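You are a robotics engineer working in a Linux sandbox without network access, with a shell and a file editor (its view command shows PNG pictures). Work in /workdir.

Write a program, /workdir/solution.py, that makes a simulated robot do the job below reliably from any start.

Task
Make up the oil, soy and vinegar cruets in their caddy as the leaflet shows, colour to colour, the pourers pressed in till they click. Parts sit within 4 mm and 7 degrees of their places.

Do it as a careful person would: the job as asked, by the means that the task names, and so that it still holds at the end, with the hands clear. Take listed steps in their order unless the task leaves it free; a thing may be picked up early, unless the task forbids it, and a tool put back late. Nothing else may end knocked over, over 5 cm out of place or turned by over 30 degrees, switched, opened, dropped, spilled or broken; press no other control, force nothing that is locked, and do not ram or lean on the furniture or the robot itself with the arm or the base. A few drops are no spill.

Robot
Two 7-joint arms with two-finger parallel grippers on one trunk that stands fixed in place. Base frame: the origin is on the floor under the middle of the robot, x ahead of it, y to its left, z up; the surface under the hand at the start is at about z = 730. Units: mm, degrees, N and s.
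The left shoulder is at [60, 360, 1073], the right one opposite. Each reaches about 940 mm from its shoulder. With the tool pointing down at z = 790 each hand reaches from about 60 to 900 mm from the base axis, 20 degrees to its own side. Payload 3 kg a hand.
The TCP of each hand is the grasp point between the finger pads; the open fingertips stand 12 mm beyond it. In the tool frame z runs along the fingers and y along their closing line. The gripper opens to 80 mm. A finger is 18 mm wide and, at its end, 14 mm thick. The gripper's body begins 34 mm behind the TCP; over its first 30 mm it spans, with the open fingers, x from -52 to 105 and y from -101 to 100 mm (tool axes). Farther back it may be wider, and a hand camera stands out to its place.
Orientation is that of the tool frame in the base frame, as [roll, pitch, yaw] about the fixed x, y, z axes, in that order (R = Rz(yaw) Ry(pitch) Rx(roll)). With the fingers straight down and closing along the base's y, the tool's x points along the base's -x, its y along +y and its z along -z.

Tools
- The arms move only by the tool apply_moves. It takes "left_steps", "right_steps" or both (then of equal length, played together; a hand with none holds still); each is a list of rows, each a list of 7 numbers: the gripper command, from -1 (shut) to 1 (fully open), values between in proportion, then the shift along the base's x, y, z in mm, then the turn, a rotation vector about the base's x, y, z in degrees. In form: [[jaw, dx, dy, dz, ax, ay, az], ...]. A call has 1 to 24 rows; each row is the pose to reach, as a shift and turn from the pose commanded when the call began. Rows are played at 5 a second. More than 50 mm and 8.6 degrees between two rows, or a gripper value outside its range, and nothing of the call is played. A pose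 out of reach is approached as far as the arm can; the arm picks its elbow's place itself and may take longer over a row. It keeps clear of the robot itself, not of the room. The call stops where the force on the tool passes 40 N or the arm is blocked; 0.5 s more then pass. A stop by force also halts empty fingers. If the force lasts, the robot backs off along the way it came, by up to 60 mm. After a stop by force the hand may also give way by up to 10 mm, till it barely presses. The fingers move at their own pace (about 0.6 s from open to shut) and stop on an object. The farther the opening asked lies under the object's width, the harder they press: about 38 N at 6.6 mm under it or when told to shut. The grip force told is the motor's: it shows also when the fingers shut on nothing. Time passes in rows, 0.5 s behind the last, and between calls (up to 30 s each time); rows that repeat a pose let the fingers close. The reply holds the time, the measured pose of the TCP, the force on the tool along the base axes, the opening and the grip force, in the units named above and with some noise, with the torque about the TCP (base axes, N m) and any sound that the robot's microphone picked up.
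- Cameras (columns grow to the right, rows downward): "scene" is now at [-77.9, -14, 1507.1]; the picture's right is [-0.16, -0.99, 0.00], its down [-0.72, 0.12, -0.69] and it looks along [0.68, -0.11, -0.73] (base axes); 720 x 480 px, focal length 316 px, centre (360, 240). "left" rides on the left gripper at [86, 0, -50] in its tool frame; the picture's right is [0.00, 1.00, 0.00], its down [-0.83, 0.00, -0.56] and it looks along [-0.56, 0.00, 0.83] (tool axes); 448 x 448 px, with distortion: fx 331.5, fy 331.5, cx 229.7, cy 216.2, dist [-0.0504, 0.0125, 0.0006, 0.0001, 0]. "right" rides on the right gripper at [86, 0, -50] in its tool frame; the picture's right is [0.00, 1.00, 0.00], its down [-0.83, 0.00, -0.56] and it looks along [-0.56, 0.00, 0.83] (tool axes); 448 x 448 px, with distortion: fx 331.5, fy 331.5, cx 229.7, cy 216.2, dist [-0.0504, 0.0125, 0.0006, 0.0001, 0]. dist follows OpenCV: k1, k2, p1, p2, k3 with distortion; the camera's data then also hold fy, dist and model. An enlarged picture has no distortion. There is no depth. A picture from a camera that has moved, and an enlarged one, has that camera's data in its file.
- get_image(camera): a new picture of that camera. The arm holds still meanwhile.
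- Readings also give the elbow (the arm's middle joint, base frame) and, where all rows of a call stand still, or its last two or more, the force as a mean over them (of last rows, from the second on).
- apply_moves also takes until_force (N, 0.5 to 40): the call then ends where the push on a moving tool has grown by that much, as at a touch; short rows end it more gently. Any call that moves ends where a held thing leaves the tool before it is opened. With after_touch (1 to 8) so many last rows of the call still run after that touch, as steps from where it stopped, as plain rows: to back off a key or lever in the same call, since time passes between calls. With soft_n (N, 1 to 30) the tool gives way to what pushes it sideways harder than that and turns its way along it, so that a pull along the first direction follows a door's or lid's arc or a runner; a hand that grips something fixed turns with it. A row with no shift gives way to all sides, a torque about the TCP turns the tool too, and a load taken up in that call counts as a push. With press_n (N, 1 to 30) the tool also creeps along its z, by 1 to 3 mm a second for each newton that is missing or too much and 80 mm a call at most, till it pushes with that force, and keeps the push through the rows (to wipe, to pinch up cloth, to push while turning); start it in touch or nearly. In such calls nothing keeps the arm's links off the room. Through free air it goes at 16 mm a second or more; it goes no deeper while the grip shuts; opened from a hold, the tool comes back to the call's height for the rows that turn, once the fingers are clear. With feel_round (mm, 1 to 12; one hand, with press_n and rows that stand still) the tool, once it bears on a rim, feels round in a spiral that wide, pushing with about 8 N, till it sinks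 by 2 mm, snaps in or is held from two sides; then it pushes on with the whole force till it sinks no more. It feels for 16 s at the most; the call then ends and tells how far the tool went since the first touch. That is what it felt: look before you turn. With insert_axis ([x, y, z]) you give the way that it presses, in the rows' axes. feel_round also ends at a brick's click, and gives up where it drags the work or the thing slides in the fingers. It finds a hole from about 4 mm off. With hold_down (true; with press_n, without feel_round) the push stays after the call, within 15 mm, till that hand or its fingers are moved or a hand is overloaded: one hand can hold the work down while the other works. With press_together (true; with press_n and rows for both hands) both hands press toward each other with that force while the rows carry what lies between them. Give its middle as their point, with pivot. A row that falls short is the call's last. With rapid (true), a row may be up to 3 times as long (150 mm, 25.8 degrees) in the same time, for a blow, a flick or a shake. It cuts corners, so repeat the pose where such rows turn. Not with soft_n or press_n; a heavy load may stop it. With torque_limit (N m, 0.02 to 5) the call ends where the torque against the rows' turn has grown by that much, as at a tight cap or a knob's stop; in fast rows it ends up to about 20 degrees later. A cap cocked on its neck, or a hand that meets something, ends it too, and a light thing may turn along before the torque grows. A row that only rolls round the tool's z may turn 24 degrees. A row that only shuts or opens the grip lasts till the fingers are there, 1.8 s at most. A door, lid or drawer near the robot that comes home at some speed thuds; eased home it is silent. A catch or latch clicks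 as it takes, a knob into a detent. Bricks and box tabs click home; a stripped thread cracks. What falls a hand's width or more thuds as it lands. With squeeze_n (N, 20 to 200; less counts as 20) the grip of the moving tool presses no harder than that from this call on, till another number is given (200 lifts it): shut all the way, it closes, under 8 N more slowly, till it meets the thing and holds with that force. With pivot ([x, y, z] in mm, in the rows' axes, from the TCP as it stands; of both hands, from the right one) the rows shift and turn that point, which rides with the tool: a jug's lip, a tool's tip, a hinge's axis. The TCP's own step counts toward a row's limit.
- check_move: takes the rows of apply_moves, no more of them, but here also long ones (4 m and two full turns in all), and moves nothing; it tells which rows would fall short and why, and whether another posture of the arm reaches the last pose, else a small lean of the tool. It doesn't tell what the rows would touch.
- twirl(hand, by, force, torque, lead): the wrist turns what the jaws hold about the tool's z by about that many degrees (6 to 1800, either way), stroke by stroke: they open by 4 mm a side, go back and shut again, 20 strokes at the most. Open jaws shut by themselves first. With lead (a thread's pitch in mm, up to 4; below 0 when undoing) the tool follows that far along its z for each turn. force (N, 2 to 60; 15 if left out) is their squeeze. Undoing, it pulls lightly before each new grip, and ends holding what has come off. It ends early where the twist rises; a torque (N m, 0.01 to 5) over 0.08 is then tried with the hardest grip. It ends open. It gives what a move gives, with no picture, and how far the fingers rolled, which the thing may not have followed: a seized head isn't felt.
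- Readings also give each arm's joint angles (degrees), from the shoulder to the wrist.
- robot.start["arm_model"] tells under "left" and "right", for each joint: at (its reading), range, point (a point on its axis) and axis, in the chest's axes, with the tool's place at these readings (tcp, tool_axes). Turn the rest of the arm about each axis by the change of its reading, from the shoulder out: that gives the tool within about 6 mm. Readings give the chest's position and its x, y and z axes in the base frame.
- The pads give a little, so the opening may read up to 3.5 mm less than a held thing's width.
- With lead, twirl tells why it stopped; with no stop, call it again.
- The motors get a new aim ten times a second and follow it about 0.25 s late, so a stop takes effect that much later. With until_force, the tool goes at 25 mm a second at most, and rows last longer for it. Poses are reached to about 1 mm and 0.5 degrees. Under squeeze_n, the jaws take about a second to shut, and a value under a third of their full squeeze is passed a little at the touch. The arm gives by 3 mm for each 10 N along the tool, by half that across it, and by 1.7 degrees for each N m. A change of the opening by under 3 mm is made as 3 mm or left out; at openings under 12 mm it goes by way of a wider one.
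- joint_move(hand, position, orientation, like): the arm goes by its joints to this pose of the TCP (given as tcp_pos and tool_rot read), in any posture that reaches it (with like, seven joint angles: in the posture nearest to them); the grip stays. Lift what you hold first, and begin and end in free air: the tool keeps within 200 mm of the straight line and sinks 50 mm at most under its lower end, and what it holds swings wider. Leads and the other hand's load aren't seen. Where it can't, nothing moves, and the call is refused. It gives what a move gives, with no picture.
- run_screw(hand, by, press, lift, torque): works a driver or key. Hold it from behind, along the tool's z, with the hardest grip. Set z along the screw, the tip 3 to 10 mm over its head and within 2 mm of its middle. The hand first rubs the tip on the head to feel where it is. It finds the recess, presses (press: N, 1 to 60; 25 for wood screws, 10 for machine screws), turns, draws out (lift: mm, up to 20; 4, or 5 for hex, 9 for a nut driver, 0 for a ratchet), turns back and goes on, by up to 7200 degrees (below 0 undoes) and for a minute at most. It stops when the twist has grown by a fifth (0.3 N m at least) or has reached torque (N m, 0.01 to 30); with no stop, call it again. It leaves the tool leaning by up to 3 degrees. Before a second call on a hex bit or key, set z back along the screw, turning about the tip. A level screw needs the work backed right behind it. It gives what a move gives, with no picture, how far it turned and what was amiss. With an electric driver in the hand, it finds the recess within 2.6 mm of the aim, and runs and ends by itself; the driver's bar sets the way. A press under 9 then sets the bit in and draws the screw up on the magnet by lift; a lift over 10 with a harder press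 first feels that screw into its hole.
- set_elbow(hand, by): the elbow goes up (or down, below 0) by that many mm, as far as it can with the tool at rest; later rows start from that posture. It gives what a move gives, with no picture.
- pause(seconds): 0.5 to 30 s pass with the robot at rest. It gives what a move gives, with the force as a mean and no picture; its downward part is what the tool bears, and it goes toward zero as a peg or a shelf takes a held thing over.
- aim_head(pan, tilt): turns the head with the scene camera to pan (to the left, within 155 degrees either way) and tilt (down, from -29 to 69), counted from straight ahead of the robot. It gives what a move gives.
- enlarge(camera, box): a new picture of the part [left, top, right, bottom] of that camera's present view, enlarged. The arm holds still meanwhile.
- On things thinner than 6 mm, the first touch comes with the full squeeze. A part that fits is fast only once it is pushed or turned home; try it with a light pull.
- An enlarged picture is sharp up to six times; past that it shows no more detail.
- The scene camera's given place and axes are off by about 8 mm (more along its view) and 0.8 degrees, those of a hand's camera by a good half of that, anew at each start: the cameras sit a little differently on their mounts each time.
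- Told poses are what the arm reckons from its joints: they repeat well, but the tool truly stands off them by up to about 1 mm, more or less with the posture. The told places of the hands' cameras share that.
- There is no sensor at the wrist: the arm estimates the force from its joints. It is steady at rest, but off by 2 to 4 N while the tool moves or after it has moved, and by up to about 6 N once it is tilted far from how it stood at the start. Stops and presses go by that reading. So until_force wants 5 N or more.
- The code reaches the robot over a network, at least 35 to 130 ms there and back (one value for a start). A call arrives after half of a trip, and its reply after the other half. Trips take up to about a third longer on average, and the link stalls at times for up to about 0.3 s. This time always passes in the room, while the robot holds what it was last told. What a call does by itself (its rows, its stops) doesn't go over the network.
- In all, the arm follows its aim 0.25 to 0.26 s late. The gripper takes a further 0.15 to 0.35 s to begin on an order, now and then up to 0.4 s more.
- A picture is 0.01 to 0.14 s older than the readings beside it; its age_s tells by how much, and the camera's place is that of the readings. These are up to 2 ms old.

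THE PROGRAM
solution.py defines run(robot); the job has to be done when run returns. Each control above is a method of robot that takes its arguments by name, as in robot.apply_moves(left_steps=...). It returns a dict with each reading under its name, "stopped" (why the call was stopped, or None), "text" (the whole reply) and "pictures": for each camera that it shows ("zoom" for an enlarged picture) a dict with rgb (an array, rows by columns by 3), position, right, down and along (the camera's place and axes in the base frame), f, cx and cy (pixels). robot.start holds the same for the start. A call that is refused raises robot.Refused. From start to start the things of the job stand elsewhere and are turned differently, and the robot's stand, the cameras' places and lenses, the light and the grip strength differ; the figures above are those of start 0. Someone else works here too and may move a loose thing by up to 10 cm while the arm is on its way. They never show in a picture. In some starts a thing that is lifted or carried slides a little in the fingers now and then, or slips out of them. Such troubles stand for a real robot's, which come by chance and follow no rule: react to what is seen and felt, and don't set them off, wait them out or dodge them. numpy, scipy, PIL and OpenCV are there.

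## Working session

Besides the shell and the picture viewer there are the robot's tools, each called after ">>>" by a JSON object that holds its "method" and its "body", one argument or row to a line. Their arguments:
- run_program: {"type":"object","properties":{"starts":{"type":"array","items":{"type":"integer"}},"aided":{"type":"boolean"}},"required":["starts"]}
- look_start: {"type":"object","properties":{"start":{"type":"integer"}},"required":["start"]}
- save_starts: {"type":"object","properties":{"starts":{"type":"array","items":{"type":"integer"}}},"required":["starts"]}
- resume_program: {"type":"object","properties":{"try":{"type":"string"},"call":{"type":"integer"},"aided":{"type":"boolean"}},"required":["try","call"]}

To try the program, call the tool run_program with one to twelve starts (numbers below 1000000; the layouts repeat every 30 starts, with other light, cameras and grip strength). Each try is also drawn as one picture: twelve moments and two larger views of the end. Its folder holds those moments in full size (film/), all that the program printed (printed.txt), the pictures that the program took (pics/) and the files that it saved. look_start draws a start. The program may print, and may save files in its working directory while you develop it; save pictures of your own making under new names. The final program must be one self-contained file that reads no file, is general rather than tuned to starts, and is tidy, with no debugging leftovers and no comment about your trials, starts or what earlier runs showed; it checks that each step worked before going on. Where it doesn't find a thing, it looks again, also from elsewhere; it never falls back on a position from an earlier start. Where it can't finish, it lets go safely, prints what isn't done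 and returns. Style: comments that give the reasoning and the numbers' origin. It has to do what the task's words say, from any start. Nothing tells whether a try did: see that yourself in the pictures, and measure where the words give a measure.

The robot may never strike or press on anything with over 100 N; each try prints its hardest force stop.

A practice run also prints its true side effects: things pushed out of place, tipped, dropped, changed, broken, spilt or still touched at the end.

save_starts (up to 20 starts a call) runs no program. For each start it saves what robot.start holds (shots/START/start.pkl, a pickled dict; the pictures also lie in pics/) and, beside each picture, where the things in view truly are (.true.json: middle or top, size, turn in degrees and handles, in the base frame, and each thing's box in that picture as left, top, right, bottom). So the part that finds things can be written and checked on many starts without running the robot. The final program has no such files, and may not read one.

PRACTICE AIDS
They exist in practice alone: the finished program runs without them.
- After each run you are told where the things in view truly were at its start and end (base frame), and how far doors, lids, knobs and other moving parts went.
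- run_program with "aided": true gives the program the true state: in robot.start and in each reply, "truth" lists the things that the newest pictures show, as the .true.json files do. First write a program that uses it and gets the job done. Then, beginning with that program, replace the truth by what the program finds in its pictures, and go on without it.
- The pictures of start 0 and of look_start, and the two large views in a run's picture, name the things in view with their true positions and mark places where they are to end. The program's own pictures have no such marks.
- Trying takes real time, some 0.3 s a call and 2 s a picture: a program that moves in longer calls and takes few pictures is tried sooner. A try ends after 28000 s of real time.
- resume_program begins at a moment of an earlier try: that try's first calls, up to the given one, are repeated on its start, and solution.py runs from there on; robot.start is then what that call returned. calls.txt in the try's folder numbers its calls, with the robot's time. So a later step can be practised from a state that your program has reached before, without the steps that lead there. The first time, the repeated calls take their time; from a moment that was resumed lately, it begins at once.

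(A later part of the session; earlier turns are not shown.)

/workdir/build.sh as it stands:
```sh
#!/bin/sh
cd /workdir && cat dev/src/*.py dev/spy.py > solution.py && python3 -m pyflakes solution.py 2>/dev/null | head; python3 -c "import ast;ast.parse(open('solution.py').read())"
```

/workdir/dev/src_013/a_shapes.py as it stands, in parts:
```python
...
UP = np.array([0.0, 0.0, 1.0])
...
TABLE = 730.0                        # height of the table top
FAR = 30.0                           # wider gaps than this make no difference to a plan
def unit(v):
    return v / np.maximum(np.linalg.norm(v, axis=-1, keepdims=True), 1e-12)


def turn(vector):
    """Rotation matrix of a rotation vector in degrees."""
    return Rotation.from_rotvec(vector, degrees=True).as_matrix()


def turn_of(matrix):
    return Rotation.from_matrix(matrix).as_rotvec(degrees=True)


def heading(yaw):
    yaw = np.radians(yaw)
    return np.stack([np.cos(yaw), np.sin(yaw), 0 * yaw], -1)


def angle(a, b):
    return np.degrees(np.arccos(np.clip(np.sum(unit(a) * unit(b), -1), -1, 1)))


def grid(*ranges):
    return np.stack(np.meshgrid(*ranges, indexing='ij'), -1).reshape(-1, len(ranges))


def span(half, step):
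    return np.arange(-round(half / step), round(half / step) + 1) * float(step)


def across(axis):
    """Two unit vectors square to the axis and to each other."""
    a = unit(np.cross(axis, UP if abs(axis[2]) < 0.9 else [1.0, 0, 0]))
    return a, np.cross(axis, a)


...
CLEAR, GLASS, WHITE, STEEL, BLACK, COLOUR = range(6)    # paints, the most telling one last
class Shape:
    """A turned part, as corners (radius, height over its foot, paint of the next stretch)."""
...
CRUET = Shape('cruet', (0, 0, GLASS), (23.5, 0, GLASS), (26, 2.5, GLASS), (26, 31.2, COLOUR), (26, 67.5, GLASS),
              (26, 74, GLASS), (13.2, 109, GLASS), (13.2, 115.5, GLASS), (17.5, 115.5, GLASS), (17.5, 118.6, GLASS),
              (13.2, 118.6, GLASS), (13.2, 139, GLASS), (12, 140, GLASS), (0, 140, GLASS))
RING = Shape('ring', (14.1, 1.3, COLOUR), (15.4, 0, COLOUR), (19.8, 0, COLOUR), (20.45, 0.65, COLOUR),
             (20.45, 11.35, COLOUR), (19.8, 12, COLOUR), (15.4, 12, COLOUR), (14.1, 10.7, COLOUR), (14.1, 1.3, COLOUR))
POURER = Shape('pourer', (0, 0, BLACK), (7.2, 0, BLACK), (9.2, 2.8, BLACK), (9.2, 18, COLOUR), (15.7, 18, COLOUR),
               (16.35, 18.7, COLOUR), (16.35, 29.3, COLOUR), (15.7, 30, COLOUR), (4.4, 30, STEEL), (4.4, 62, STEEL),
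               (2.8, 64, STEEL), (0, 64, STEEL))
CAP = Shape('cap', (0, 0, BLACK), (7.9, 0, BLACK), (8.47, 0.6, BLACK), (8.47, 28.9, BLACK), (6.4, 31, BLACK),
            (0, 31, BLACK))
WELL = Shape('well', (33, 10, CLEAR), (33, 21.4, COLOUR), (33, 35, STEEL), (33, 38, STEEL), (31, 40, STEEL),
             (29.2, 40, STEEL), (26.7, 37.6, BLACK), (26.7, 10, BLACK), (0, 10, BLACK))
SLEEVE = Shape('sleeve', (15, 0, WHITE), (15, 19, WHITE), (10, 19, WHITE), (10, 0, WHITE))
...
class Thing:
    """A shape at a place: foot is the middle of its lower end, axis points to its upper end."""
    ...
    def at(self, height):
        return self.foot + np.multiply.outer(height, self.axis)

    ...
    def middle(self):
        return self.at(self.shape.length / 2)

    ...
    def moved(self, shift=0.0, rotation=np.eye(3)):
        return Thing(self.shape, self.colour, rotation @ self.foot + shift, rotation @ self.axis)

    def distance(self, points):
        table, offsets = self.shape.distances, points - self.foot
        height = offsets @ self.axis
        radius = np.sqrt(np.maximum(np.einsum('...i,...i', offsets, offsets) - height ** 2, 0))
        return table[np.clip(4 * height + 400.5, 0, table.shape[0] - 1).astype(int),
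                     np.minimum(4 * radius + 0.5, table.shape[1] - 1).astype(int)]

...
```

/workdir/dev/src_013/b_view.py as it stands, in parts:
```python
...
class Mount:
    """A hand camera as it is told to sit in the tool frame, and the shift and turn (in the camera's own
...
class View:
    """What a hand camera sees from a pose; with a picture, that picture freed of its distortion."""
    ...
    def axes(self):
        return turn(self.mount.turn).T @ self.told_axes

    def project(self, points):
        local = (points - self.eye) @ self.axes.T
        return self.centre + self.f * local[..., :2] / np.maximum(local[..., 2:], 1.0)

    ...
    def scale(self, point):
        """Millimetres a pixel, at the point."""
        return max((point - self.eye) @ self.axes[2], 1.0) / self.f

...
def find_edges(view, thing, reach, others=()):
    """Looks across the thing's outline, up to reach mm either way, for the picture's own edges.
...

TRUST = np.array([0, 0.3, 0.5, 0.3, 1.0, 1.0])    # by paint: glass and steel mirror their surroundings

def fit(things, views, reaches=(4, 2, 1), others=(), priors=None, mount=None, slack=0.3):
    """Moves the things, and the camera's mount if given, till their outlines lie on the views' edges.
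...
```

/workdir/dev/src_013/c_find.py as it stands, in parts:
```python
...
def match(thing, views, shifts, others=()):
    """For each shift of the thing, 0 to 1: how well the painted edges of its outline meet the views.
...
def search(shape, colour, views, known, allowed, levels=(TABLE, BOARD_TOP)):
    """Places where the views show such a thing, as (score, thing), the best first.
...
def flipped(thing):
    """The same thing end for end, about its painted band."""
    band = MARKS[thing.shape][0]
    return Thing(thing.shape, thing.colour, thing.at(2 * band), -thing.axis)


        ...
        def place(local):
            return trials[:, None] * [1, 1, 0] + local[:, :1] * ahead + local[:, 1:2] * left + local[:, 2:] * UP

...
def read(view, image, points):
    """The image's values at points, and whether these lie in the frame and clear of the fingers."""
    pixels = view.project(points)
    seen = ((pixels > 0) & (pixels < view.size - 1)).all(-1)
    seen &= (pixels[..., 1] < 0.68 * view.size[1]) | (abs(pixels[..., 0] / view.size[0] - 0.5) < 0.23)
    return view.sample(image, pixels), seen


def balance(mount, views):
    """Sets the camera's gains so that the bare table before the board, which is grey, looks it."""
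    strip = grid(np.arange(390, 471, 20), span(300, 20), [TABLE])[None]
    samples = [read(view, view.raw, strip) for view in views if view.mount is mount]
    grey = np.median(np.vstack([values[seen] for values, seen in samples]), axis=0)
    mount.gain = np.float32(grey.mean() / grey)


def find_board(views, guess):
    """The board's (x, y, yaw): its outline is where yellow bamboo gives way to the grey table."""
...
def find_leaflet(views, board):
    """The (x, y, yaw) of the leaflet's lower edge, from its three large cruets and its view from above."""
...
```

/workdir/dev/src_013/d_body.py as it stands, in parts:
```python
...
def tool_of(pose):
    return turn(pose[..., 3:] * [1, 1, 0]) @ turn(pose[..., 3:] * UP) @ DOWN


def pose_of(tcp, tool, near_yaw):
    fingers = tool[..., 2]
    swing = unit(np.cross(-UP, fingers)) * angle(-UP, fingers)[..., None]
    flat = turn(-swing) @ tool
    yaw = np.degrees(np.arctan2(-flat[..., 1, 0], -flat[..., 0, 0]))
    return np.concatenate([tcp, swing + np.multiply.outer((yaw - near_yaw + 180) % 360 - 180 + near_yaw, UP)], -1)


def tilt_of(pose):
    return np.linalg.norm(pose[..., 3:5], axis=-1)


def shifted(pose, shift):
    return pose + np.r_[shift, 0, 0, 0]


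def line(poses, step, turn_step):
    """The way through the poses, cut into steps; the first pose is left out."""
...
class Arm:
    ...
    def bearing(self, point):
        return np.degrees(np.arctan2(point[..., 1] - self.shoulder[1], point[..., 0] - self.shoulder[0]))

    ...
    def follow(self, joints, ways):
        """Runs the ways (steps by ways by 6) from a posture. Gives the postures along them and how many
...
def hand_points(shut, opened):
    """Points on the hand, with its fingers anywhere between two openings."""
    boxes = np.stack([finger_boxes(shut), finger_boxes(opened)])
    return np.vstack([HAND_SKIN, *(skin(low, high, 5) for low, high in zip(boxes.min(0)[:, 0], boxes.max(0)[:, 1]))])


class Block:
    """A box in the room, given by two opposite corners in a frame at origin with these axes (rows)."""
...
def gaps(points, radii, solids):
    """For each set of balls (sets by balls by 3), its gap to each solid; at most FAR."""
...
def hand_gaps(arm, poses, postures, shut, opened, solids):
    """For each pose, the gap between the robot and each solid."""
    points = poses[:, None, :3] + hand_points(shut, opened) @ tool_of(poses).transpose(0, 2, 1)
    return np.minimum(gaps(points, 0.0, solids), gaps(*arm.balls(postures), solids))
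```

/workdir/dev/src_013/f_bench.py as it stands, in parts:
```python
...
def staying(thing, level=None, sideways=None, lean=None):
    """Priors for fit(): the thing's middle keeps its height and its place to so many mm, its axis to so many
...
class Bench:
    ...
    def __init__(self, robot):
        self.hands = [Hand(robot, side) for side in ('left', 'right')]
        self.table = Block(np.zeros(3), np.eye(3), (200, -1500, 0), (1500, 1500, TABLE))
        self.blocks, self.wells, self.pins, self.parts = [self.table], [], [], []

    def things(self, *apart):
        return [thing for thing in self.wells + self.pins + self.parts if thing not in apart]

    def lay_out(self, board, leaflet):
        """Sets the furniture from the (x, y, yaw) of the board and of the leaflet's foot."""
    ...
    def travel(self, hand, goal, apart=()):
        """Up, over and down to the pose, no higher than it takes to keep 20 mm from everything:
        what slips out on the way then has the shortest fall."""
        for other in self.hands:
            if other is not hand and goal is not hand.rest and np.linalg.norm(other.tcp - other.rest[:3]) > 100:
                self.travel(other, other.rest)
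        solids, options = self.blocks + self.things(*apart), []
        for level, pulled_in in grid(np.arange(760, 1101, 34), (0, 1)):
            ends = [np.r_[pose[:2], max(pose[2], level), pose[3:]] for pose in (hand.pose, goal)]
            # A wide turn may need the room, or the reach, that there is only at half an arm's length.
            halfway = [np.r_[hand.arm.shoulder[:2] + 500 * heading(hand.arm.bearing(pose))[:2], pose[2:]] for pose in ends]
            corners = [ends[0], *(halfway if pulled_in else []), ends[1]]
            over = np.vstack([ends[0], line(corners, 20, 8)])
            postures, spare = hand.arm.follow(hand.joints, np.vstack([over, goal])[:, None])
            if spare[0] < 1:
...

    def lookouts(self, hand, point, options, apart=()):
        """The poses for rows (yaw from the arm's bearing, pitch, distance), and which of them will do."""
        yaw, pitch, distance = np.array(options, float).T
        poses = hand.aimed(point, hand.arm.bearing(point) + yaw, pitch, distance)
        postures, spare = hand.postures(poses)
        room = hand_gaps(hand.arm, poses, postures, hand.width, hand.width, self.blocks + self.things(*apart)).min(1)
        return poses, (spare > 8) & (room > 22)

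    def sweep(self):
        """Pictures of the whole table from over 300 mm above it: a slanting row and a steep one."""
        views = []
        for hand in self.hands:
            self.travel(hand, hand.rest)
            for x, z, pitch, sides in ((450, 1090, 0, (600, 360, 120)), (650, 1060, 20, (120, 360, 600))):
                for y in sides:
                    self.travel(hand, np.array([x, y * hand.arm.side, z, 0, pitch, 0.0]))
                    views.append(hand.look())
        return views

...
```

```bash
cd /workdir && python3 - <<'E'
p='dev/src/a_shapes.py'; s=open(p).read()
s=s.replace("""(26, 74, GLASS), (13.2, 109, GLASS), (13.2, 115.5, GLASS), (17.5, 115.5, GLASS), (17.5, 118.6, GLASS),
              (13.2, 118.6, GLASS), (13.2, 139, GLASS), (12, 140, GLASS), (0, 140, GLASS))
""","""(26, 74, GLASS), (13.2, 109, GLASS), (13.2, 116, GLASS), (17.5, 116, GLASS), (17.5, 119.5, GLASS),
              (13.2, 119.5, GLASS), (13.2, 140, GLASS), (0, 140, GLASS))
# The top 8 mm of its neck once more, for aiming: the end face of the glass shows as a dark ring.
MOUTH = Shape('mouth', (13.2, 0, GLASS), (13.2, 7.8, BLACK), (10.6, 7.8, GLASS), (10.6, 0, GLASS))
""")
s=s.replace("(26.7, 10, BLACK), (0, 10, BLACK))","(26.7, 14, BLACK), (0, 14, BLACK))")
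open(p,'w').write(s)
E
cat > dev/src/e_hand.py <<'E'


# ---------------------------------------------------------------- a hand

class Setback(Exception):
    """A step did not go as planned; the text says what was seen or felt."""


class Hand:
    def __init__(self, robot, side):
        self.robot, self.side, self.arm = robot, side, Arm(side, robot.start)
        self.sounds = []
        self.note(robot.start, 0.0)
        self.pose = self.arm.pose(self.tcp, self.tool)
        self.mount = Mount(robot.start['pictures'][side], self.tcp, self.tool)
        self.opening = 80.0          # as last asked for
        self.held = None             # the thing between the fingers, in the tool frame
        self.grasp = None            # the plan by which it was taken
        self.lost = None             # where a thing was when it slipped out
        self.rest = np.array([500, 560 * self.arm.side, 1070, 0, 0, 0.0])    # clear of the other arm's work

    def call(self, control, **arguments):
        try:
            return getattr(self.robot, control)(**arguments)
        except self.robot.Refused as refusal:
            raise Setback(f'{control} was refused: {refusal}') from None

    def note(self, reply, near_yaw):
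        self.tcp, rotation, self.joints = (np.array(reply[f'{self.side}_{key}'], float)
                                           for key in ('tcp_pos', 'tool_rot', 'joint angles'))
        self.width, self.squeeze = (float(reply[f'{self.side}_{key}']) for key in ('width', 'grip_force'))
        self.tool = Rotation.from_euler('xyz', rotation, degrees=True).as_matrix()
        self.pose = pose_of(self.tcp, self.tool, near_yaw)
        self.sounds.append(str(reply.get('heard')))

    @property
    def load(self):
        """The held thing where it is in the room."""
        return self.held and self.held.moved(self.tcp, self.tool)

    def hold(self, thing):
        self.held = thing.moved(-self.tcp).moved(rotation=self.tool.T)

    def play(self, poses, **options):
        """Plays the poses as rows, in as many calls as they take. Gives the reason for a stop, or None."""
        for first in range(0, len(poses), 24):
            part = np.array(poses[first:first + 24])
            rows = np.c_[np.full(len(part), self.opening / 40 - 1), part[:, :3] - self.tcp,
                         turn_of(tool_of(part) @ self.tool.T)]
            reply = self.call('apply_moves', **{f'{self.side}_steps': rows.tolist()}, **options)
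            self.note(reply, (self.pose[5] + part[-1, 5]) / 2)
            if self.held and not self.holding():
                self.lost, self.held = self.load, None
                raise Setback(f'the {self.lost} has slipped out of the fingers')
            if reply['stopped']:
                return reply['stopped']
        return None

    def holding(self):
        """Fingers that are told to shut do so when empty; a light grip shows only in its force (0.2 N if empty)."""
        grip = self.grasp.grip
        return self.squeeze > 0.7 if grip.shut else self.width > grip.width - 5

    def move(self, *poses, step=40):
        """Through free air; the last row is repeated so that the arm has settled for a picture."""
        stopped = self.play([*line([self.pose, *poses], step, 6), poses[-1]])
        if stopped or np.linalg.norm(self.tcp - poses[-1][:3]) > 5:
            raise Setback(f'the {self.side} hand did not get where it was sent ({stopped})')

    def rise(self, height):
        self.move(shifted(self.pose, height * UP), step=10)

    def feel(self, pose, force=7, step=2.0):
        """Slowly toward the pose until the push has grown by force; its reading wanders by up to 4 N."""
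        return self.play(line([self.pose, pose], step, 2), until_force=force)

    def grip(self, opening):
        self.opening = float(np.clip(opening, 0, 80))
        self.play([self.pose] * 2)

    def pinch(self, opening):
        """A light grip on a soft thing. The jaws miss an opening by up to 1.3 mm and make no small
        corrections, so they open and try again."""
        for _ in range(6):
            self.grip(opening)
            if abs(self.width - opening) < 0.8:
                return
            self.grip(opening + 6)
        self.grip(opening - 0.5)

    def unwind(self):
        """Back to the posture of the start. The elbow wanders on long ways, and takes the arm's reach with it."""
        angles = Rotation.from_matrix(self.tool).as_euler('xyz', degrees=True)
        self.note(self.call('joint_move', hand=self.side, position=self.tcp.tolist(), orientation=angles.tolist(),
                            like=self.arm.zero.tolist()), self.pose[5])

    def view(self, picture=None):
        return View(self.mount, self.tcp, self.tool, self.width, self.load, picture)

    def look(self):
        return self.view(self.call('get_image', camera=self.side)['pictures'][self.side])

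    def zoom(self, points, margin):
        """An enlarged picture of the points with margin mm round them."""
        view, points = self.view(), np.reshape(points, (-1, 3))
        pixels = view.project(points)
        side = np.ptp(pixels, axis=0).max() + 2 * margin / view.scale(points.mean(0))
        side = int(np.clip(side, view.size[0] / 6, view.size[0]))    # it is sharp up to six times
        left, top = np.clip((pixels.min(0) + pixels.max(0) - side) / 2, 0, view.size - side).astype(int).tolist()
        reply = self.call('enlarge', camera=self.side, box=[left, top, left + side, top + side])
        return self.view(reply['pictures']['zoom'])

    def zoom_on(self, thing, margin=8):
        return self.zoom(thing.at([0, thing.shape.length]), thing.shape.radius + margin)

    def aimed(self, point, yaw, pitch, distance):
        """Poses from which the camera faces the point; a pitch over 0 makes it look more steeply down."""
        poses = np.c_[np.zeros((len(yaw), 3)), heading(yaw + 90)[:, :2] * pitch[:, None], yaw]
        ahead = self.mount.eye + np.outer(distance, self.mount.axes[2])
        poses[:, :3] = point - np.einsum('nij,nj->ni', tool_of(poses), ahead)
        return poses

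    def postures(self, poses):
        """The postures in which the arm would arrive at each pose, and the degrees left to a joint's stop."""
        postures, spare = self.arm.follow(self.joints, np.vstack([
            np.linspace(self.pose, shifted(poses, 60 * UP), 8)[1:], poses[None]]))
        return postures[-1], spare
E
python3 - <<'E'
p='/workdir/dev/src/f_bench.py'; s=open(p).read()
s=s.replace("""        self.blocks, self.wells, self.pins, self.parts = [self.table], [], [], []

    def things(self, *apart):
        return [thing for thing in self.wells + self.pins + self.parts if thing not in apart]
""","""        self.blocks, self.wells, self.pins = [self.table], [], []
        self.parts, self.placed = [], {}    # the loose parts, and the seated ones by step

    def things(self, *apart):
        return [thing for thing in (*self.wells, *self.pins, *self.parts, *self.placed.values()) if thing not in apart]
""")
s=s.replace("""                self.travel(other, other.rest)
""","""                self.park(other)
""")
s=s.replace("""    def lookouts(self""","""    def park(self, hand):
        self.travel(hand, hand.rest)
        if abs(hand.joints[2]) > 30:    # the upper arm's roll
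            hand.unwind()

    def lookouts(self""")
s=s.replace("""            self.travel(hand, hand.rest)
            for x, z""","""            self.park(hand)
            for x, z""")
open(p,'w').write(s)
E
cat > dev/src/g_plan.py <<'E'


# ---------------------------------------------------------------- choosing a grasp

# A way to take a shape: the height on it that faces the middle of the pads, the width between them, a cost,
# the opening to ask for (0 is the full grip) and how far its axis passes beside the TCP.
Grip = namedtuple('Grip', 'height width cost shut side', defaults=(0, 0))
GRIPS = {
    CRUET: (Grip(132, 26.4, 0), Grip(135, 26.4, 0.5), Grip(62, 52, 1), Grip(45, 52, 1.5), Grip(22, 52, 3)),
    # Squeezed across, a ring goes oval and will not pass the neck. So one finger goes 7.5 mm into it; the pad,
    # 18 mm wide, bears on the bore 10.85 mm from the axis. The grip across serves only to fetch it.
    RING: (Grip(14.5, 9.6, 0, 0, 15.65), Grip(14.5, 9.6, 0, 0, -15.65), Grip(13.5, 40.9, 4, 28)),
    POURER: (Grip(43, 8.8, 0), Grip(46, 8.8, 0.2), Grip(52, 8.8, 0.6), Grip(32, 32.7, 2), Grip(24, 32.7, 2)),
    # A cap gives 1 mm to 3 N; at 15.5 mm it is held and still takes the spout.
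    CAP: (Grip(22, 17, 0, 15.5), Grip(25, 17, 0.4, 15.5), Grip(15, 17, 0.6, 15.5))}
LEANS = (0, 10, 20, 30, 45, 52, 57, 62, 70, 80, 90, 105, 120, 135, 165, 180)    # of the part, from the tool's axis
SPINS = np.arange(0, 360, 15)
TOUCH = 1.5    # the least gap that a plan may leave: the hand stands off its told pose by about 1 mm

Goal = namedtuple('Goal', 'thing cost easy most')    # easy and most are tilts of the hand, see leaning()
Plan = namedtuple('Plan', 'cost hand grip held opening release pose')


@cache
def holds(shape, grip):
    """The ways the shape can sit in the fingers at that grip: each with a cost and the openings that clear it."""
    found = []
    for lean in (0,) if grip.side else sorted({sign * lean for lean in LEANS for sign in (-1, 1)}):
        axis = turn([0, -lean, 0]) @ -UP
        # A part that lies across the pads may pass nearer their tips, which keeps these off the table.
        for shallow in (0, 3.3, 6.6) if 45 <= abs(lean) <= 135 else (0,):
            foot = [0, grip.side, 2] + shallow * unit(UP - axis[2] * axis) - grip.height * axis
            held = Thing(shape, None, foot, axis)
            clear = [opening for opening in (grip.width + 2 * gap for gap in (TOUCH, 3.7, 8))
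                     if held.distance(hand_points(opening, opening)).min() > 1]
            if clear[:2] == [grip.width + 2 * TOUCH, grip.width + 2 * 3.7]:
                found.append((held, (shallow / 6) ** 2, clear[1:]))
    return found


def poses_for(arm, held, thing, spins=SPINS, level=None):
    """The poses that bring what is held (in the tool frame) to where the thing is. At spin 0 the fingers
    close along level, or else along a level line."""
    level = across(thing.axis)[0] if level is None else unit(level - level @ thing.axis * thing.axis)
    closing = turn(np.outer(spins, thing.axis)) @ level
    there = np.stack([np.broadcast_to(thing.axis, closing.shape), closing, np.cross(thing.axis, closing)], -1)
    own = unit([0, 1, 0] - held.axis[1] * held.axis)
    tools = there @ [held.axis, own, np.cross(held.axis, own)]
    return arm.pose(thing.foot - tools @ held.foot, tools)


def nearest_pose(hand, thing):
    """The pose that brings the hand's load to where the thing is with the least turn."""
    exact = poses_for(hand.arm, hand.held, thing, [0], hand.tool[:, 1])[0]
    return pose_of(exact[:3], tool_of(exact), hand.pose[5])


def rate(hand, poses, width, opening, solids):
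    """What each pose costs in narrow gaps and strained joints; inf where it cannot be taken."""
    costs = np.full(len(poses), np.inf)
    lowest = poses[:, 2] + (tool_of(poses)[:, 2] @ hand_points(width, opening).T).min(1)
    fine = np.flatnonzero(lowest > TABLE + TOUCH)
    if len(fine):
        postures, spare = hand.postures(poses[fine])
        fine, postures, spare = (values[spare > 8] for values in (fine, postures, spare))
    if len(fine):
        room = hand_gaps(hand.arm, poses[fine], postures, width, opening, solids)
        twist = abs(poses[fine, 5] - hand.arm.bearing(poses[fine])) + abs(hand.arm.bearing(poses[fine]))
        costs[fine] = np.where(room.min(1) < TOUCH, np.inf, (np.maximum(9 - room, 0) ** 2).sum(1) / 18 +
                               np.maximum(25 - spare, 0) / 10 + twist / 200)
    return costs


def leaning(poses, easy, most):
    """The cost of tilting the hand: 1 at easy degrees, inf beyond most, and more if one finger is the lower."""
    roll = abs(tool_of(poses.reshape(-1, 6))[:, 2, 1]).reshape(poses.shape[:-1])
    return np.where((tilt_of(poses) > most) | (roll > 0.4), np.inf, (tilt_of(poses) / easy) ** 2 + 4 * roll)


def best_place(plan, held, goals, solids):
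    """The best (cost, thing, pose) at which to let go of what is held."""
    poses = np.array([poses_for(plan.hand.arm, held, goal.thing) for goal in goals])
    costs = np.array([goal.cost + leaning(options, goal.easy, goal.most) for options, goal in zip(poses, goals)])
    fine = np.isfinite(costs)
    if fine.any():
        costs[fine] += rate(plan.hand, poses[fine], plan.grip.width, plan.release, solids)
    best = np.unravel_index(costs.argmin(), costs.shape)
    return costs[best], goals[best[0]].thing, poses[best]


def picks(hands, thing, solids):
    """The grasps by which either hand can take the thing, the cheapest first."""
    found = []
    for hand, grip in product(hands, GRIPS[thing.shape]):
        if thing.shape is CRUET and grip.height > 100 and thing.tilt > 30:
            continue    # its weight would swing it round in the fingers
        options = holds(thing.shape, grip)
        poses = np.array([poses_for(hand.arm, held, thing) for held, _, _ in options])
        base = leaning(poses, 30, 53) + [[grip.cost + extra] for _, extra, _ in options]
        for opening in {opening for _, _, openings in options for opening in openings}:
            costs = base + [[1.5 * (opening < max(openings)) if opening in openings else np.inf]
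                            for _, _, openings in options]
            fine = np.isfinite(costs)
            if fine.any():
                costs[fine] += rate(hand, poses[fine], grip.width, opening, solids)
            found += [Plan(row.min(), hand, grip, held, opening, max(openings), ways[row.argmin()])
                      for row, ways, (held, _, openings) in zip(costs, poses, options) if np.isfinite(row.min())]
    return sorted(found, key=lambda plan: plan.cost)


def best_plan(grasps, goals, solids):
    """The cheapest of the grasps from which the thing can be put at one of the goals; or None."""
    best, places = None, {}
    for plan in grasps if goals else ():
        if best and plan.cost > best.cost:
            break
        if (plan.hand, plan.held) not in places:
            places[plan.hand, plan.held] = best_place(plan, plan.held, goals, solids)[0]
        total = plan.cost + places[plan.hand, plan.held]
        if total < (best.cost if best else np.inf):
            best = plan._replace(cost=total)
    return best
E
cat > dev/src/h_job.py <<'E'


# ---------------------------------------------------------------- knowing where things are

STEPS = list(product((CRUET, RING, POURER, CAP), COLOURS))    # the leaflet's steps 2 to 5, in their order
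# What a shape goes onto, and heights of its foot on that: where it first meets it, below which it
# has surely gone in, where the fingers let it go, and where it ends.
Seat = namedtuple('Seat', 'host rim inside release home')
SEATS = {CRUET: Seat(WELL, 40, 17, 14, 14), RING: Seat(CRUET, 140, 137.5, 135.5, 120),
         POURER: Seat(CRUET, 140, 129, 123, 123), CAP: Seat(POURER, 64, 60.5, 57.5, 38)}
# The score from which a find is believed; look-alikes reach about 0.1 less. A label's edges are soft.
BELIEVED = {CRUET: 0.40, RING: 0.55, POURER: 0.52, CAP: 0.55}


def paint_of(shape, colour):
    return 'black' if shape is CAP else colour


def level_wells(wells):
    return [staying(Thing(WELL, None, [*well.foot[:2], BOARD_TOP]), 0.1, lean=0.1) for well in wells]


class Survey(Bench):

    def allowed(self, point):
        x, y, _ = self.axes @ (point - self.origin)
        return -480 < x < 350 and abs(y) < 640 and self.leaflet.distance(point) > 3

    def missing(self):
        held = [hand.held for hand in self.hands if hand.held]
        return (Counter((shape, paint_of(shape, colour)) for shape, colour in STEPS) -
                Counter((part.shape, part.colour) for part in (*self.parts, *self.placed.values(), *held)))

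    def gone(self, part, views):
        """Whether the views show the part's place well, and not the part."""
        scores, exposure = match(part, views, grid(span(3, 1.5), span(3, 1.5), [0]), self.things(part))
        return exposure > 0.7 and scores.max() * (exposure + 0.5) / exposure < 0.7 * BELIEVED[part.shape]

    def update(self, views):
        """Strikes out the loose parts that are gone from their places, and looks for all that are missing."""
        for part in [part for part in self.parts if self.gone(part, views)]:
            print(f'  DBG gone {part} {part.middle}')
            self.parts.remove(part)
        for shape in (RING, POURER, CRUET, CAP):    # the surest first: what is found explains its patches
            for (wanted, colour), count in self.missing().items():
                if wanted is shape:
                    for score, part in search(shape, colour, views, self.things(), self.allowed)[:count]:
                        print(f'  DBG found {part} {score:.2f} {part.middle.round()} tilt {part.tilt:.0f}')
                        if score > BELIEVED[shape]:
                            self.parts.append(self.refined(part, views, (4, 2))[1])

    def refined(self, part, views, reaches):
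        """The share of the part's outline that the views bear out, and the part as they show it."""
        options, others = [], self.things(part)
        # Which end is which is not told by the painted band of a lying cruet or cap.
        for option in [part.moved()] + [flipped(part)] * bool(part.shape in (CAP, CRUET) and part.tilt > 45):
            share = fit([option], views, reaches, others)[0]
            if option.shape is RING and option.tilt > 90:
                option = flipped(option)
            for level in (TABLE, BOARD_TOP):    # what stands, stands square
                if option.tilt < 9 and abs(option.foot[2] - level) < 2.5:
                    option.foot, option.axis = np.r_[option.middle[:2], level], UP
                    share = fit([option], views, reaches[-1:], others, [staying(option, 0.05, lean=0.03)])[0]
            options.append((share, option))
        if len(options) > 1: print('  DBG flip', [(round(float(s), 2), round(closeness(o, views, others), 3), o.axis.round(2)) for s, o in options])
        if len(options) > 1 and part.shape is CAP:
            return max(options, key=lambda option: closeness(option[1], views, others))
        return max(options, key=lambda option: option[0])

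    def find_wells(self, views):
        wells = []
        for colour in COLOURS:
            found = search(WELL, colour, views, [], lambda p: 400 < p[0] < 1000 and abs(p[1]) < 600, (BOARD_TOP,))
            if not found or found[0][0] < 0.3:
                raise Setback(f'the {colour} well is not to be seen')
            wells.append(found[0][1])
        if any(abs(np.linalg.norm(a.foot - b.foot) - 88) > 15 for a, b in zip(wells, wells[1:])):
            raise Setback('the wells do not stand in a row')
        return wells

    def set_out(self, shift):
        """Finds the caddy, the board, the leaflet and the parts, and calibrates the cameras on the way."""
        views = self.sweep(shift)
        for hand in self.hands:
            balance(hand.mount, views)
        self.wells = self.find_wells(views)
        for hand in self.hands:
            own = [view for view in views if view.mount is hand.mount]
            fit(self.wells, own, (8, 4, 2), (), level_wells(self.wells), hand.mount)
        row = self.wells[0].foot - self.wells[2].foot
        board = find_board(views, np.r_[self.wells[1].foot[:2], np.degrees(np.arctan2(-row[0], row[1]))])
        self.lay_out(board, find_leaflet(views, board))
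        self.blocks.append(Block(self.origin, self.axes, (-400, -640, 0), (360, 640, 885)))    # cruets may be anywhere
        for hand in self.hands:
            fit(self.wells, self.tour(hand), (8, 4, 2, 1), (), level_wells(self.wells), hand.mount, 0.5)
        board = find_board(views, board)
        leaflet = find_leaflet(views, board)
        print('DBG board', board, 'leaflet', leaflet - board, 'wells', *[w.foot for w in self.wells])
        self.lay_out(board, leaflet)
        self.update(views)

    def look_at(self, part):
        """Goes to two lookouts with a free sight of the part. Gives the whole pictures and enlarged ones."""
        hand = min(self.hands, key=lambda hand: np.linalg.norm(hand.arm.shoulder - part.middle))
        options = grid(span(150, 15) - 30 * hand.arm.side, (-20, 0, 20), (210, 270, 340))
        poses, fine = self.lookouts(hand, part.middle, options)
        eyes = poses[:, :3] + tool_of(poses) @ hand.mount.eye
        sights = unit(part.middle - eyes)
        hidden = gaps(np.linspace(eyes, part.middle, 30, axis=1), 0.0, self.things(part) + [self.leaflet]).min(1)
        costs = (np.where(fine, 0, np.inf) + abs(options[:, 0]) / 60 + abs(options[:, 1]) / 30 + options[:, 2] / 100 +
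                 np.maximum(min(part.size, FAR) - hidden, 0) / 5)
        if part.shape is CRUET or part.tilt > 45:    # ends and labels are best seen from the side
            costs += 12 * np.maximum(abs(sights @ part.axis) - (0.75 if part.shape is CRUET else 0.4), 0)
        wide, close = [], []
        for _ in range(2):
            if not np.isfinite(costs.min()):
                raise Setback(f'no camera gets a view of the {part}')
            self.travel(hand, poses[costs.argmin()])
            wide.append(hand.look())
            close.append(hand.zoom(part.middle, part.size + 15))
            costs += np.maximum(35 - angle(sights, sights[costs.argmin()]), 0) / 5
        return wide, close

    def inspect(self, part):
        """Looks at a loose part closely. Gives it as it lies now, which may be elsewhere."""
        for _ in range(3):
            wide, close = self.look_at(part)
            self.parts.remove(part)
            share, seen = self.refined(part, close, (4, 2, 0.8))
            print(f'  DBG inspect {part} {share:.2f} {seen.middle} {seen.axis} moved {seen.middle - part.middle}')
            there = share > BELIEVED[part.shape] and np.linalg.norm(seen.middle - part.middle) < 15
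            self.parts += [seen] * bool(there)
            self.update(wide)
            if there and seen in self.parts:
                return seen
            alike = [other for other in self.parts if (other.shape, other.colour) == (part.shape, part.colour)]
            if not alike:
                break
            part = min(alike, key=lambda other: np.linalg.norm(other.middle - part.middle))
        raise Setback(f'the {part} is not where it was seen')

    def hunt(self, part, attempt):
        """Looks for a missing part round the place where it was last, and then all over the table."""
        point = np.r_[part.middle[:2], BOARD_TOP]
        hand = min(self.hands, key=lambda hand: np.linalg.norm(hand.arm.shoulder - point))
        yaws = np.array([-60, 0, 60, 130]) * -hand.arm.side + 20 * (attempt % 3)
        poses, fine = self.lookouts(hand, point, grid(yaws, [15], [380]))
        views = []
        for pose in poses[fine]:
            self.travel(hand, pose)
            views.append(hand.look())
        self.update(views)
        if self.missing()[part.shape, part.colour]:
            self.update(views + self.sweep(40 * (attempt % 3 - 1)))


# ---------------------------------------------------------------- the job

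class Job(Survey):

    def __init__(self, robot):
        super().__init__(robot)
        self.last_seen = {}    # by shape and colour

    def host(self, step):
        shape, colour = step
        return self.wells[COLOURS.index(colour)] if shape is CRUET else self.placed[SEATS[shape].host, colour]

    def on_host(self, step, host, height):
        return Thing(step[0], paint_of(*step), host.at(height), host.axis)

    def spots(self, part, upright):
        """Goals on the free table before the board, in reach of both hands, at which to stand or lay the part."""
        goals = []
        for x, y in grid((-235, -285), span(320, 80)):
            foot = np.array([self.origin[0] + x, y, TABLE])
            if min(thing.distance(foot + 15 * UP) for thing in self.things(part)) < (60 if upright else 90):
                continue
            way = (np.linalg.norm(foot - part.middle) + np.linalg.norm(foot - self.wells[1].foot)) / 500
            if upright:
                goals.append(Goal(Thing(part.shape, part.colour, foot), way, 60, 82))
                continue
            # With its upper end toward the robot, it is then taken with the wrist at ease.
            for yaw in (180, 135, 225, 90, 270):
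                axis, shape = heading(yaw), part.shape
                lying = Thing(shape, part.colour, foot + shape.radius * UP - axis * shape.length / 2, axis)
                goals.append(Goal(lying, way + abs(yaw - 180) / 45, 45, 82))
        return sorted(goals, key=lambda goal: goal.cost)[:24]

    def pick(self, part, plan):
        hand = plan.hand
        hand.opening = plan.opening
        top = max(part.foot[2], part.at(part.shape.length)[2]) + part.shape.radius * np.sin(np.radians(part.tilt))
        rise = max(top + 28 - plan.pose[2], 30)    # the fingertips wait some 15 mm over its top
        self.travel(hand, shifted(plan.pose, rise * UP))
        # This last look tells whether it is still there, and takes out the error of this very posture.
        seen, view = part.moved(), hand.zoom_on(part)
        share = fit([seen], [view], (3, 1.5), self.things(part), [staying(part, 0.1, 1.0, 0.3)], slack=0.02)[0]
        print(f'  DBG hover {share:.2f} {seen.middle - part.middle}')
        if share < BELIEVED[part.shape] - 0.1 or np.linalg.norm(seen.middle - part.middle) > 3.5:
            raise Setback(f'the {part} is not under the fingers')
        pose = shifted(plan.pose, seen.middle - part.middle)
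        hand.move(shifted(pose, (rise - 8) * UP))
        if hand.feel(pose, step=4):
            print('  DBG down stop', hand.tcp - pose[:3])
            if hand.tcp[2] > pose[2] + 2.5:
                raise Setback(f'the fingers met something on their way down to the {part}')
            hand.rise(1)
        hand.grasp = plan
        if plan.grip.shut:
            hand.pinch(plan.grip.shut)
        else:
            hand.grip(0)
        print('  DBG width', hand.width, hand.squeeze, plan.grip.width)
        if not hand.holding() or hand.width > plan.grip.width + 2.5:
            width = hand.width
            hand.grip(plan.opening)
            raise Setback(f'the fingers shut to {width:.0f} mm, which is not the {part}')
        hand.hold(seen)
        hand.held.foot[1], hand.held.axis[1] = plan.grip.side, 0    # the pads have set it straight
        self.parts.remove(part)
        hand.rise(25)

    def gauge(self, hand):
        """Measures how the load sits in the fingers now, since it may have slid."""
        load, view = hand.load, hand.zoom_on(hand.load, 14)
        view.held = []
        closing, side = hand.tool[:, 1], hand.grasp.grip.side
        between = [(closing, height, hand.tcp @ closing + side, 0.3) for height in (0, load.shape.length)]
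        seen = load.moved()
        share = fit([seen], [view], (3, 1.5, 0.7), (), [between + staying(load, 0.5, 0.5, 2)], slack=0.02)[0]
        score, exposure = match(seen, [view], np.zeros((1, 3)))
        print(f'  DBG gauge {share:.2f} score {score[0] * (exposure + .5) / max(exposure, .01):.2f} exp {exposure:.2f} {(seen.middle - load.middle) @ hand.tool} {angle(seen.axis, load.axis):.1f}')
        if exposure > 0.3:
            hand.hold(seen)

    def release(self, hand, part):
        """Opens the fingers and lifts them over the part's top."""
        hand.held = None
        hand.grip(hand.grasp.release)
        hand.rise(max(part.at(part.shape.length)[2] + 35 - hand.tcp[2], 35))

    def carry(self, hand, goals, height):
        """Brings the load to that height over the best of the goals, and gives that goal."""
        cost, goal, pose = best_place(hand.grasp, hand.held, goals, self.blocks + self.things())
        if not np.isfinite(cost):
            raise Setback(f'the {hand.held} cannot be put down as it is held')
        self.travel(hand, shifted(pose, height * UP))
        self.gauge(hand)
        return goal

    def put(self, hand, goals):
        """Stands or lays the load on the table."""
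        goal = self.carry(hand, goals, 20)
        pose = nearest_pose(hand, goal)
        hand.move(shifted(pose, 10 * UP))
        stopped = hand.feel(shifted(pose, -1.2 * UP))
        print('  DBG put', goal.foot, pose, bool(stopped), hand.tcp - pose[:3])
        self.parts.append(goal)
        self.release(hand, goal)

    def aim(self, hand, step):
        """The step's host as this hand's camera sees it from here: camera and fingers share the posture's error."""
        host = self.host(step)
        mark = Thing(MOUTH, host.colour, host.at(132)) if host.shape is CRUET else host
        seen, view = mark.moved(), hand.zoom(mark.at([mark.shape.length / 3, mark.shape.length]), mark.shape.radius + 10)
        share = fit([seen], [view], (4, 2, 0.8), self.things(host), [staying(mark, 0.1, 2.0, 0.1)], slack=0.02)[0]
        shift = seen.at(mark.shape.length) - mark.at(mark.shape.length)
        print(f'  DBG aim {share:.2f} {shift}')
        if share < 0.3 or np.linalg.norm(shift) > 6:
            raise Setback(f'the {host} is not where it was')
        return host.moved(shift * [1, 1, 0])

    def insert(self, hand, step):
        """Lowers the load into its seat. Where it meets the rim, it tries again a little to one side."""
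        shape, seat = step[0], SEATS[step[0]]
        waiting = self.on_host(step, self.host(step), seat.release)
        self.carry(hand, [Goal(waiting, 0, 10, 21)], seat.rim - seat.release + 28)    # the camera sees under the load
        host = self.aim(hand, step)
        # One camera judges depth less well than breadth, so the tries go along the tool's x first.
        for offset in ((0, 0), (1, 0), (-1, 0), (0, 0.9), (0, -0.9), (2, 0), (-2, 0)):
            goal = self.on_host(step, host, seat.release).moved(hand.tool[:, :2] @ offset * [1, 1, 0])
            pose = nearest_pose(hand, goal)
            if tilt_of(pose) > 24:
                raise Setback(f'the {goal} has turned in the fingers')
            over = shifted(pose, (seat.rim - seat.release + 4) * UP)
            hand.move(over)
            hand.sounds.clear()
            stopped = hand.feel(shifted(pose, -(0 if shape is CAP else 1.5) * UP), step=1.5)
            if shape is CAP:    # the light grip lets it slide before the arm feels anything
                self.gauge(hand)
            height = hand.load.foot[2] - host.foot[2]
            print(f'  DBG in {offset} {bool(stopped)} height {height:.1f} off {(hand.load.foot - host.foot) @ hand.tool}')
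            if height < seat.inside:
                return host
            hand.move(over, step=5)
            if shape is not CAP:
                self.gauge(hand)
        raise Setback(f'the {goal} does not go in')

    def press(self, hand, home, done):
        """Pushes straight down, harder each time, until done(). A push fit takes up to about 25 N."""
        for force in (14, 22, 30, 34):
            if done():
                break
            # The aim lies as far past home as the arm gives under 40 N.
            hand.feel(np.r_[hand.tcp[:2], home - 12, hand.pose[3:]], force, 1.0)
            print(f'  DBG press {force} {hand.tcp[2] - home:.1f} {hand.sounds[-1]}')
        return done()

    def fit_in(self, hand, step):
        """Seats the load, lets go and checks the result."""
        shape, seat = step[0], SEATS[step[0]]
        host = self.insert(hand, step)
        part, there = self.on_host(step, host, seat.home), hand.load
        if shape is POURER:
            home = hand.tcp[2] + part.foot[2] - there.foot[2]
            if not self.press(hand, home, lambda: any('snap' in sound or 'click' in sound for sound in hand.sounds)):
                if hand.tcp[2] > home + 1:
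                    raise Setback(f'the {part} does not click home')
        self.placed[step] = part
        self.release(hand, there)
        if shape is CAP:    # the shut fingertips, 12 mm beyond the TCP, push on its top
            hand.grip(0)
            hand.move(np.r_[there.at(shape.length)[:2], there.at(shape.length)[2] + 17, 0, 0, hand.pose[5]])
            home = part.at(shape.length)[2] + 12
            self.press(hand, home, lambda: hand.tcp[2] < home + 1.2)
            hand.rise(30)
        seen, view = part.moved(), hand.zoom_on(part, 14)
        share = fit([seen], [view], (4, 2, 1), self.things(part), [staying(part, 3, 0.3, 2)], slack=0.02)[0]
        print(f'  DBG after {share:.2f} {seen.middle - part.middle} tilt {seen.tilt:.1f}')
        if share < BELIEVED[shape] - 0.1 or seen.middle[2] > part.middle[2] + 3 or seen.tilt > 7:
            self.last_seen[shape, part.colour] = self.placed.pop(step)
            raise Setback(f'the {part} does not sit in its place')

    def shift(self, part, step=None):
        """One move of a part: to the step's seat if it can go there, or else to where it then can."""
        for hand in self.hands:
            if abs(hand.joints[2]) > 50:
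                self.park(hand)
        self.last_seen[part.shape, part.colour] = part
        part = self.inspect(part)
        solids = self.blocks + self.things(part)
        grasps = picks(self.hands, part, solids)
        if step:
            waiting = self.on_host(step, self.host(step), SEATS[part.shape].release)
            round_ = [plan for plan in grasps if part.shape is not RING or plan.grip.side]
            plan = best_plan(round_, [Goal(waiting, 0, 10, 21 if part.shape is CRUET else 5)], solids)
            if plan:
                print(f'DBG {part}: seat {plan.hand.side} cost {plan.cost:.1f} {tuple(plan.grip)} {plan.opening} {plan.pose}')
                self.pick(part, plan)
                self.fit_in(plan.hand, step)
                return
        for upright in (True, False):
            goals = self.spots(part, upright)
            plan = best_plan(grasps, goals, solids)
            if plan:
                print(f'DBG {part}: {"stand" if upright else "lay"} {plan.hand.side} cost {plan.cost:.1f} {tuple(plan.grip)} {plan.opening} held {plan.held.foot} {plan.held.axis} {plan.pose}')
                self.pick(part, plan)
                self.put(plan.hand, goals)
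                return
        raise Setback(f'there is no way to take the {part}')

    def advance(self, step, attempt):
        shape, colour = step[0], paint_of(*step)
        parts = [part for part in self.parts if (part.shape, part.colour) == (shape, colour)]
        if parts:
            parts.sort(key=lambda part: part.tilt + np.linalg.norm(part.middle - self.host(step).middle) / 20)
            self.shift(parts[0], step)
        else:
            self.hunt(self.last_seen.get((shape, colour), Thing(shape, colour, self.wells[1].foot)), attempt)

    def recover(self):
        """After a setback: the hands come up, and what they hold is put down on the table."""
        for hand in self.hands:
            if hand.lost:
                self.last_seen[hand.lost.shape, hand.lost.colour], hand.lost = hand.lost, None
            if hand.tcp[2] < 1000:
                hand.rise(45)
            if hand.held:
                self.put(hand, self.spots(hand.load, True))

    def attempt(self, action, *arguments):
        try:
            action(*arguments)
            return True
        except Setback as setback:
            print('Setback:', setback)
        for _ in range(3):
            try:
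                self.recover()
                break
            except Setback as setback:
                print('Setback:', setback)
        return False

    def fetch_early(self):
        """Parts that the finished cruets would put out of reach are first brought to the front."""
        stack = [Thing(shape, None, well.at(height)) for well in self.wells
                 for shape, height in ((CRUET, 14), (POURER, 137), (CAP, 175))]
        for part in [part for part in self.parts if part.middle[0] > self.wells[1].foot[0]]:
            grasps = picks(self.hands, part, self.blocks + self.pins + stack)
            print('DBG early', part, part.middle, grasps and grasps[0].cost)
            if part in self.parts and (not grasps or grasps[0].cost > 9):
                self.attempt(self.shift, part)

    def work(self):
        if not any(self.attempt(self.set_out, shift) for shift in (0, 50, -50)):
            return
        self.fetch_early()
        tries = Counter()
        while True:
            todo = [(shape, colour) for shape, colour in STEPS if (shape, colour) not in self.placed]
            # A cruet's parts go on in their order: a ring would not pass over the pourer.
            todo = [step for step in todo if step == next(s for s in todo if s[1] == step[1]) and tries[step] < 9]
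            if not todo or any(hand.held for hand in self.hands):
                break
            step = min((step for step in todo if step[0] is todo[0][0]), key=lambda step: tries[step] // 4)
            self.attempt(self.advance, step, tries[step])
            tries[step] += 1


def run(robot):
    np.set_printoptions(precision=2, suppress=True, linewidth=160)
    job = Job(robot)
    job.work()
    for hand in job.hands:
        job.attempt(job.park, hand)
    for shape, colour in STEPS:
        if (shape, colour) not in job.placed:
            print(f'Not done: the {shape.name} of the {colour} set is not in its place.')
E
python3 - <<'E'
p='/workdir/dev/src/f_bench.py'; s=open(p).read()
i=s.index("    def sweep(self)")
s=s[:i]+'''    def sweep(self, shift):
        """Pictures of the whole table from over 300 mm above it: a slanting row and a steep one."""
        views = []
        for hand in self.hands:
            self.park(hand)
            for x, z, pitch, sides in ((450, 1090, 0, (600, 360, 120)), (650, 1060, 20, (120, 360, 600))):
                for y in sides:
                    self.travel(hand, np.array([x, y * hand.arm.side + shift, z, 0, pitch, 0.0]))
                    views.append(hand.look())
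        return views

    def tour(self, hand):
        """Pictures of the wells from many sides and distances, which tell how the camera sits on its mount."""
        point = self.wells[1].at(35) + 40 * hand.arm.side * self.axes[1]
        options = [(-70, 0, 260), (-35, -20, 340), (0, 0, 230), (0, 22, 300), (35, -20, 280), (70, 0, 340),
                   (130, -10, 260)] * np.array([-hand.arm.side, 1, 1])
        poses, fine = self.lookouts(hand, point, options)
        views = []
        for pose in poses[fine]:
            self.travel(hand, pose)
            views.append(hand.zoom([well.at(35) for well in self.wells], 45))
        return views
'''
open(p,'w').write(s)
p='/workdir/dev/src/b_view.py'; s=open(p).read()
s=s.replace('''TRUST = np.array''','''def closeness(thing, views, others=()):
    """0 to 1: how exactly the views' edges follow the thing's outline, to within about half a pixel."""
    marks = []
    for view in views:
        _, _, offsets, weights, _ = find_edges(view, thing, 2.0, others)
        marks += list(weights * np.exp(-(offsets / (0.2 + 0.5 * view.scale(thing.middle))) ** 2))
    return np.mean(marks) if marks else 0.0


TRUST = np.array''')
open(p,'w').write(s)
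E
./build.sh; grep -n "dust cap\|pourer\|drip ring" -c shots/8/pics/000_scene.true.json; python3 - <<'E'
import json
for s in (3,8,29):
  for t in json.load(open(f'/workdir/shots/{s}/pics/000_scene.true.json'))['things']:
    if t['tilt']>3 and t['name']!='pourer': print(s,{k:v for k,v in t.items() if k!='box'})
E
```

```text
1
3 {'name': 'drip ring', 'centre': [556.0, -527.0, 745.0], 'size': [41.0, 41.0, 12.0], 'yaw': -82.0, 'tilt': 29, 'foot_top_z': [729.0, 761.0]}
8 {'name': 'dust cap', 'centre': [702.0, -388.0, 738.0], 'size': [17.0, 17.0, 31.0], 'yaw': -180.0, 'tilt': 90, 'foot_top_z': [727.0, 750.0]}
29 {'name': 'soy cruet', 'centre': [938.0, 313.0, 756.0], 'size': [52.0, 52.0, 140.0], 'yaw': -88.0, 'tilt': 90, 'foot_top_z': [719.0, 793.0]}
```

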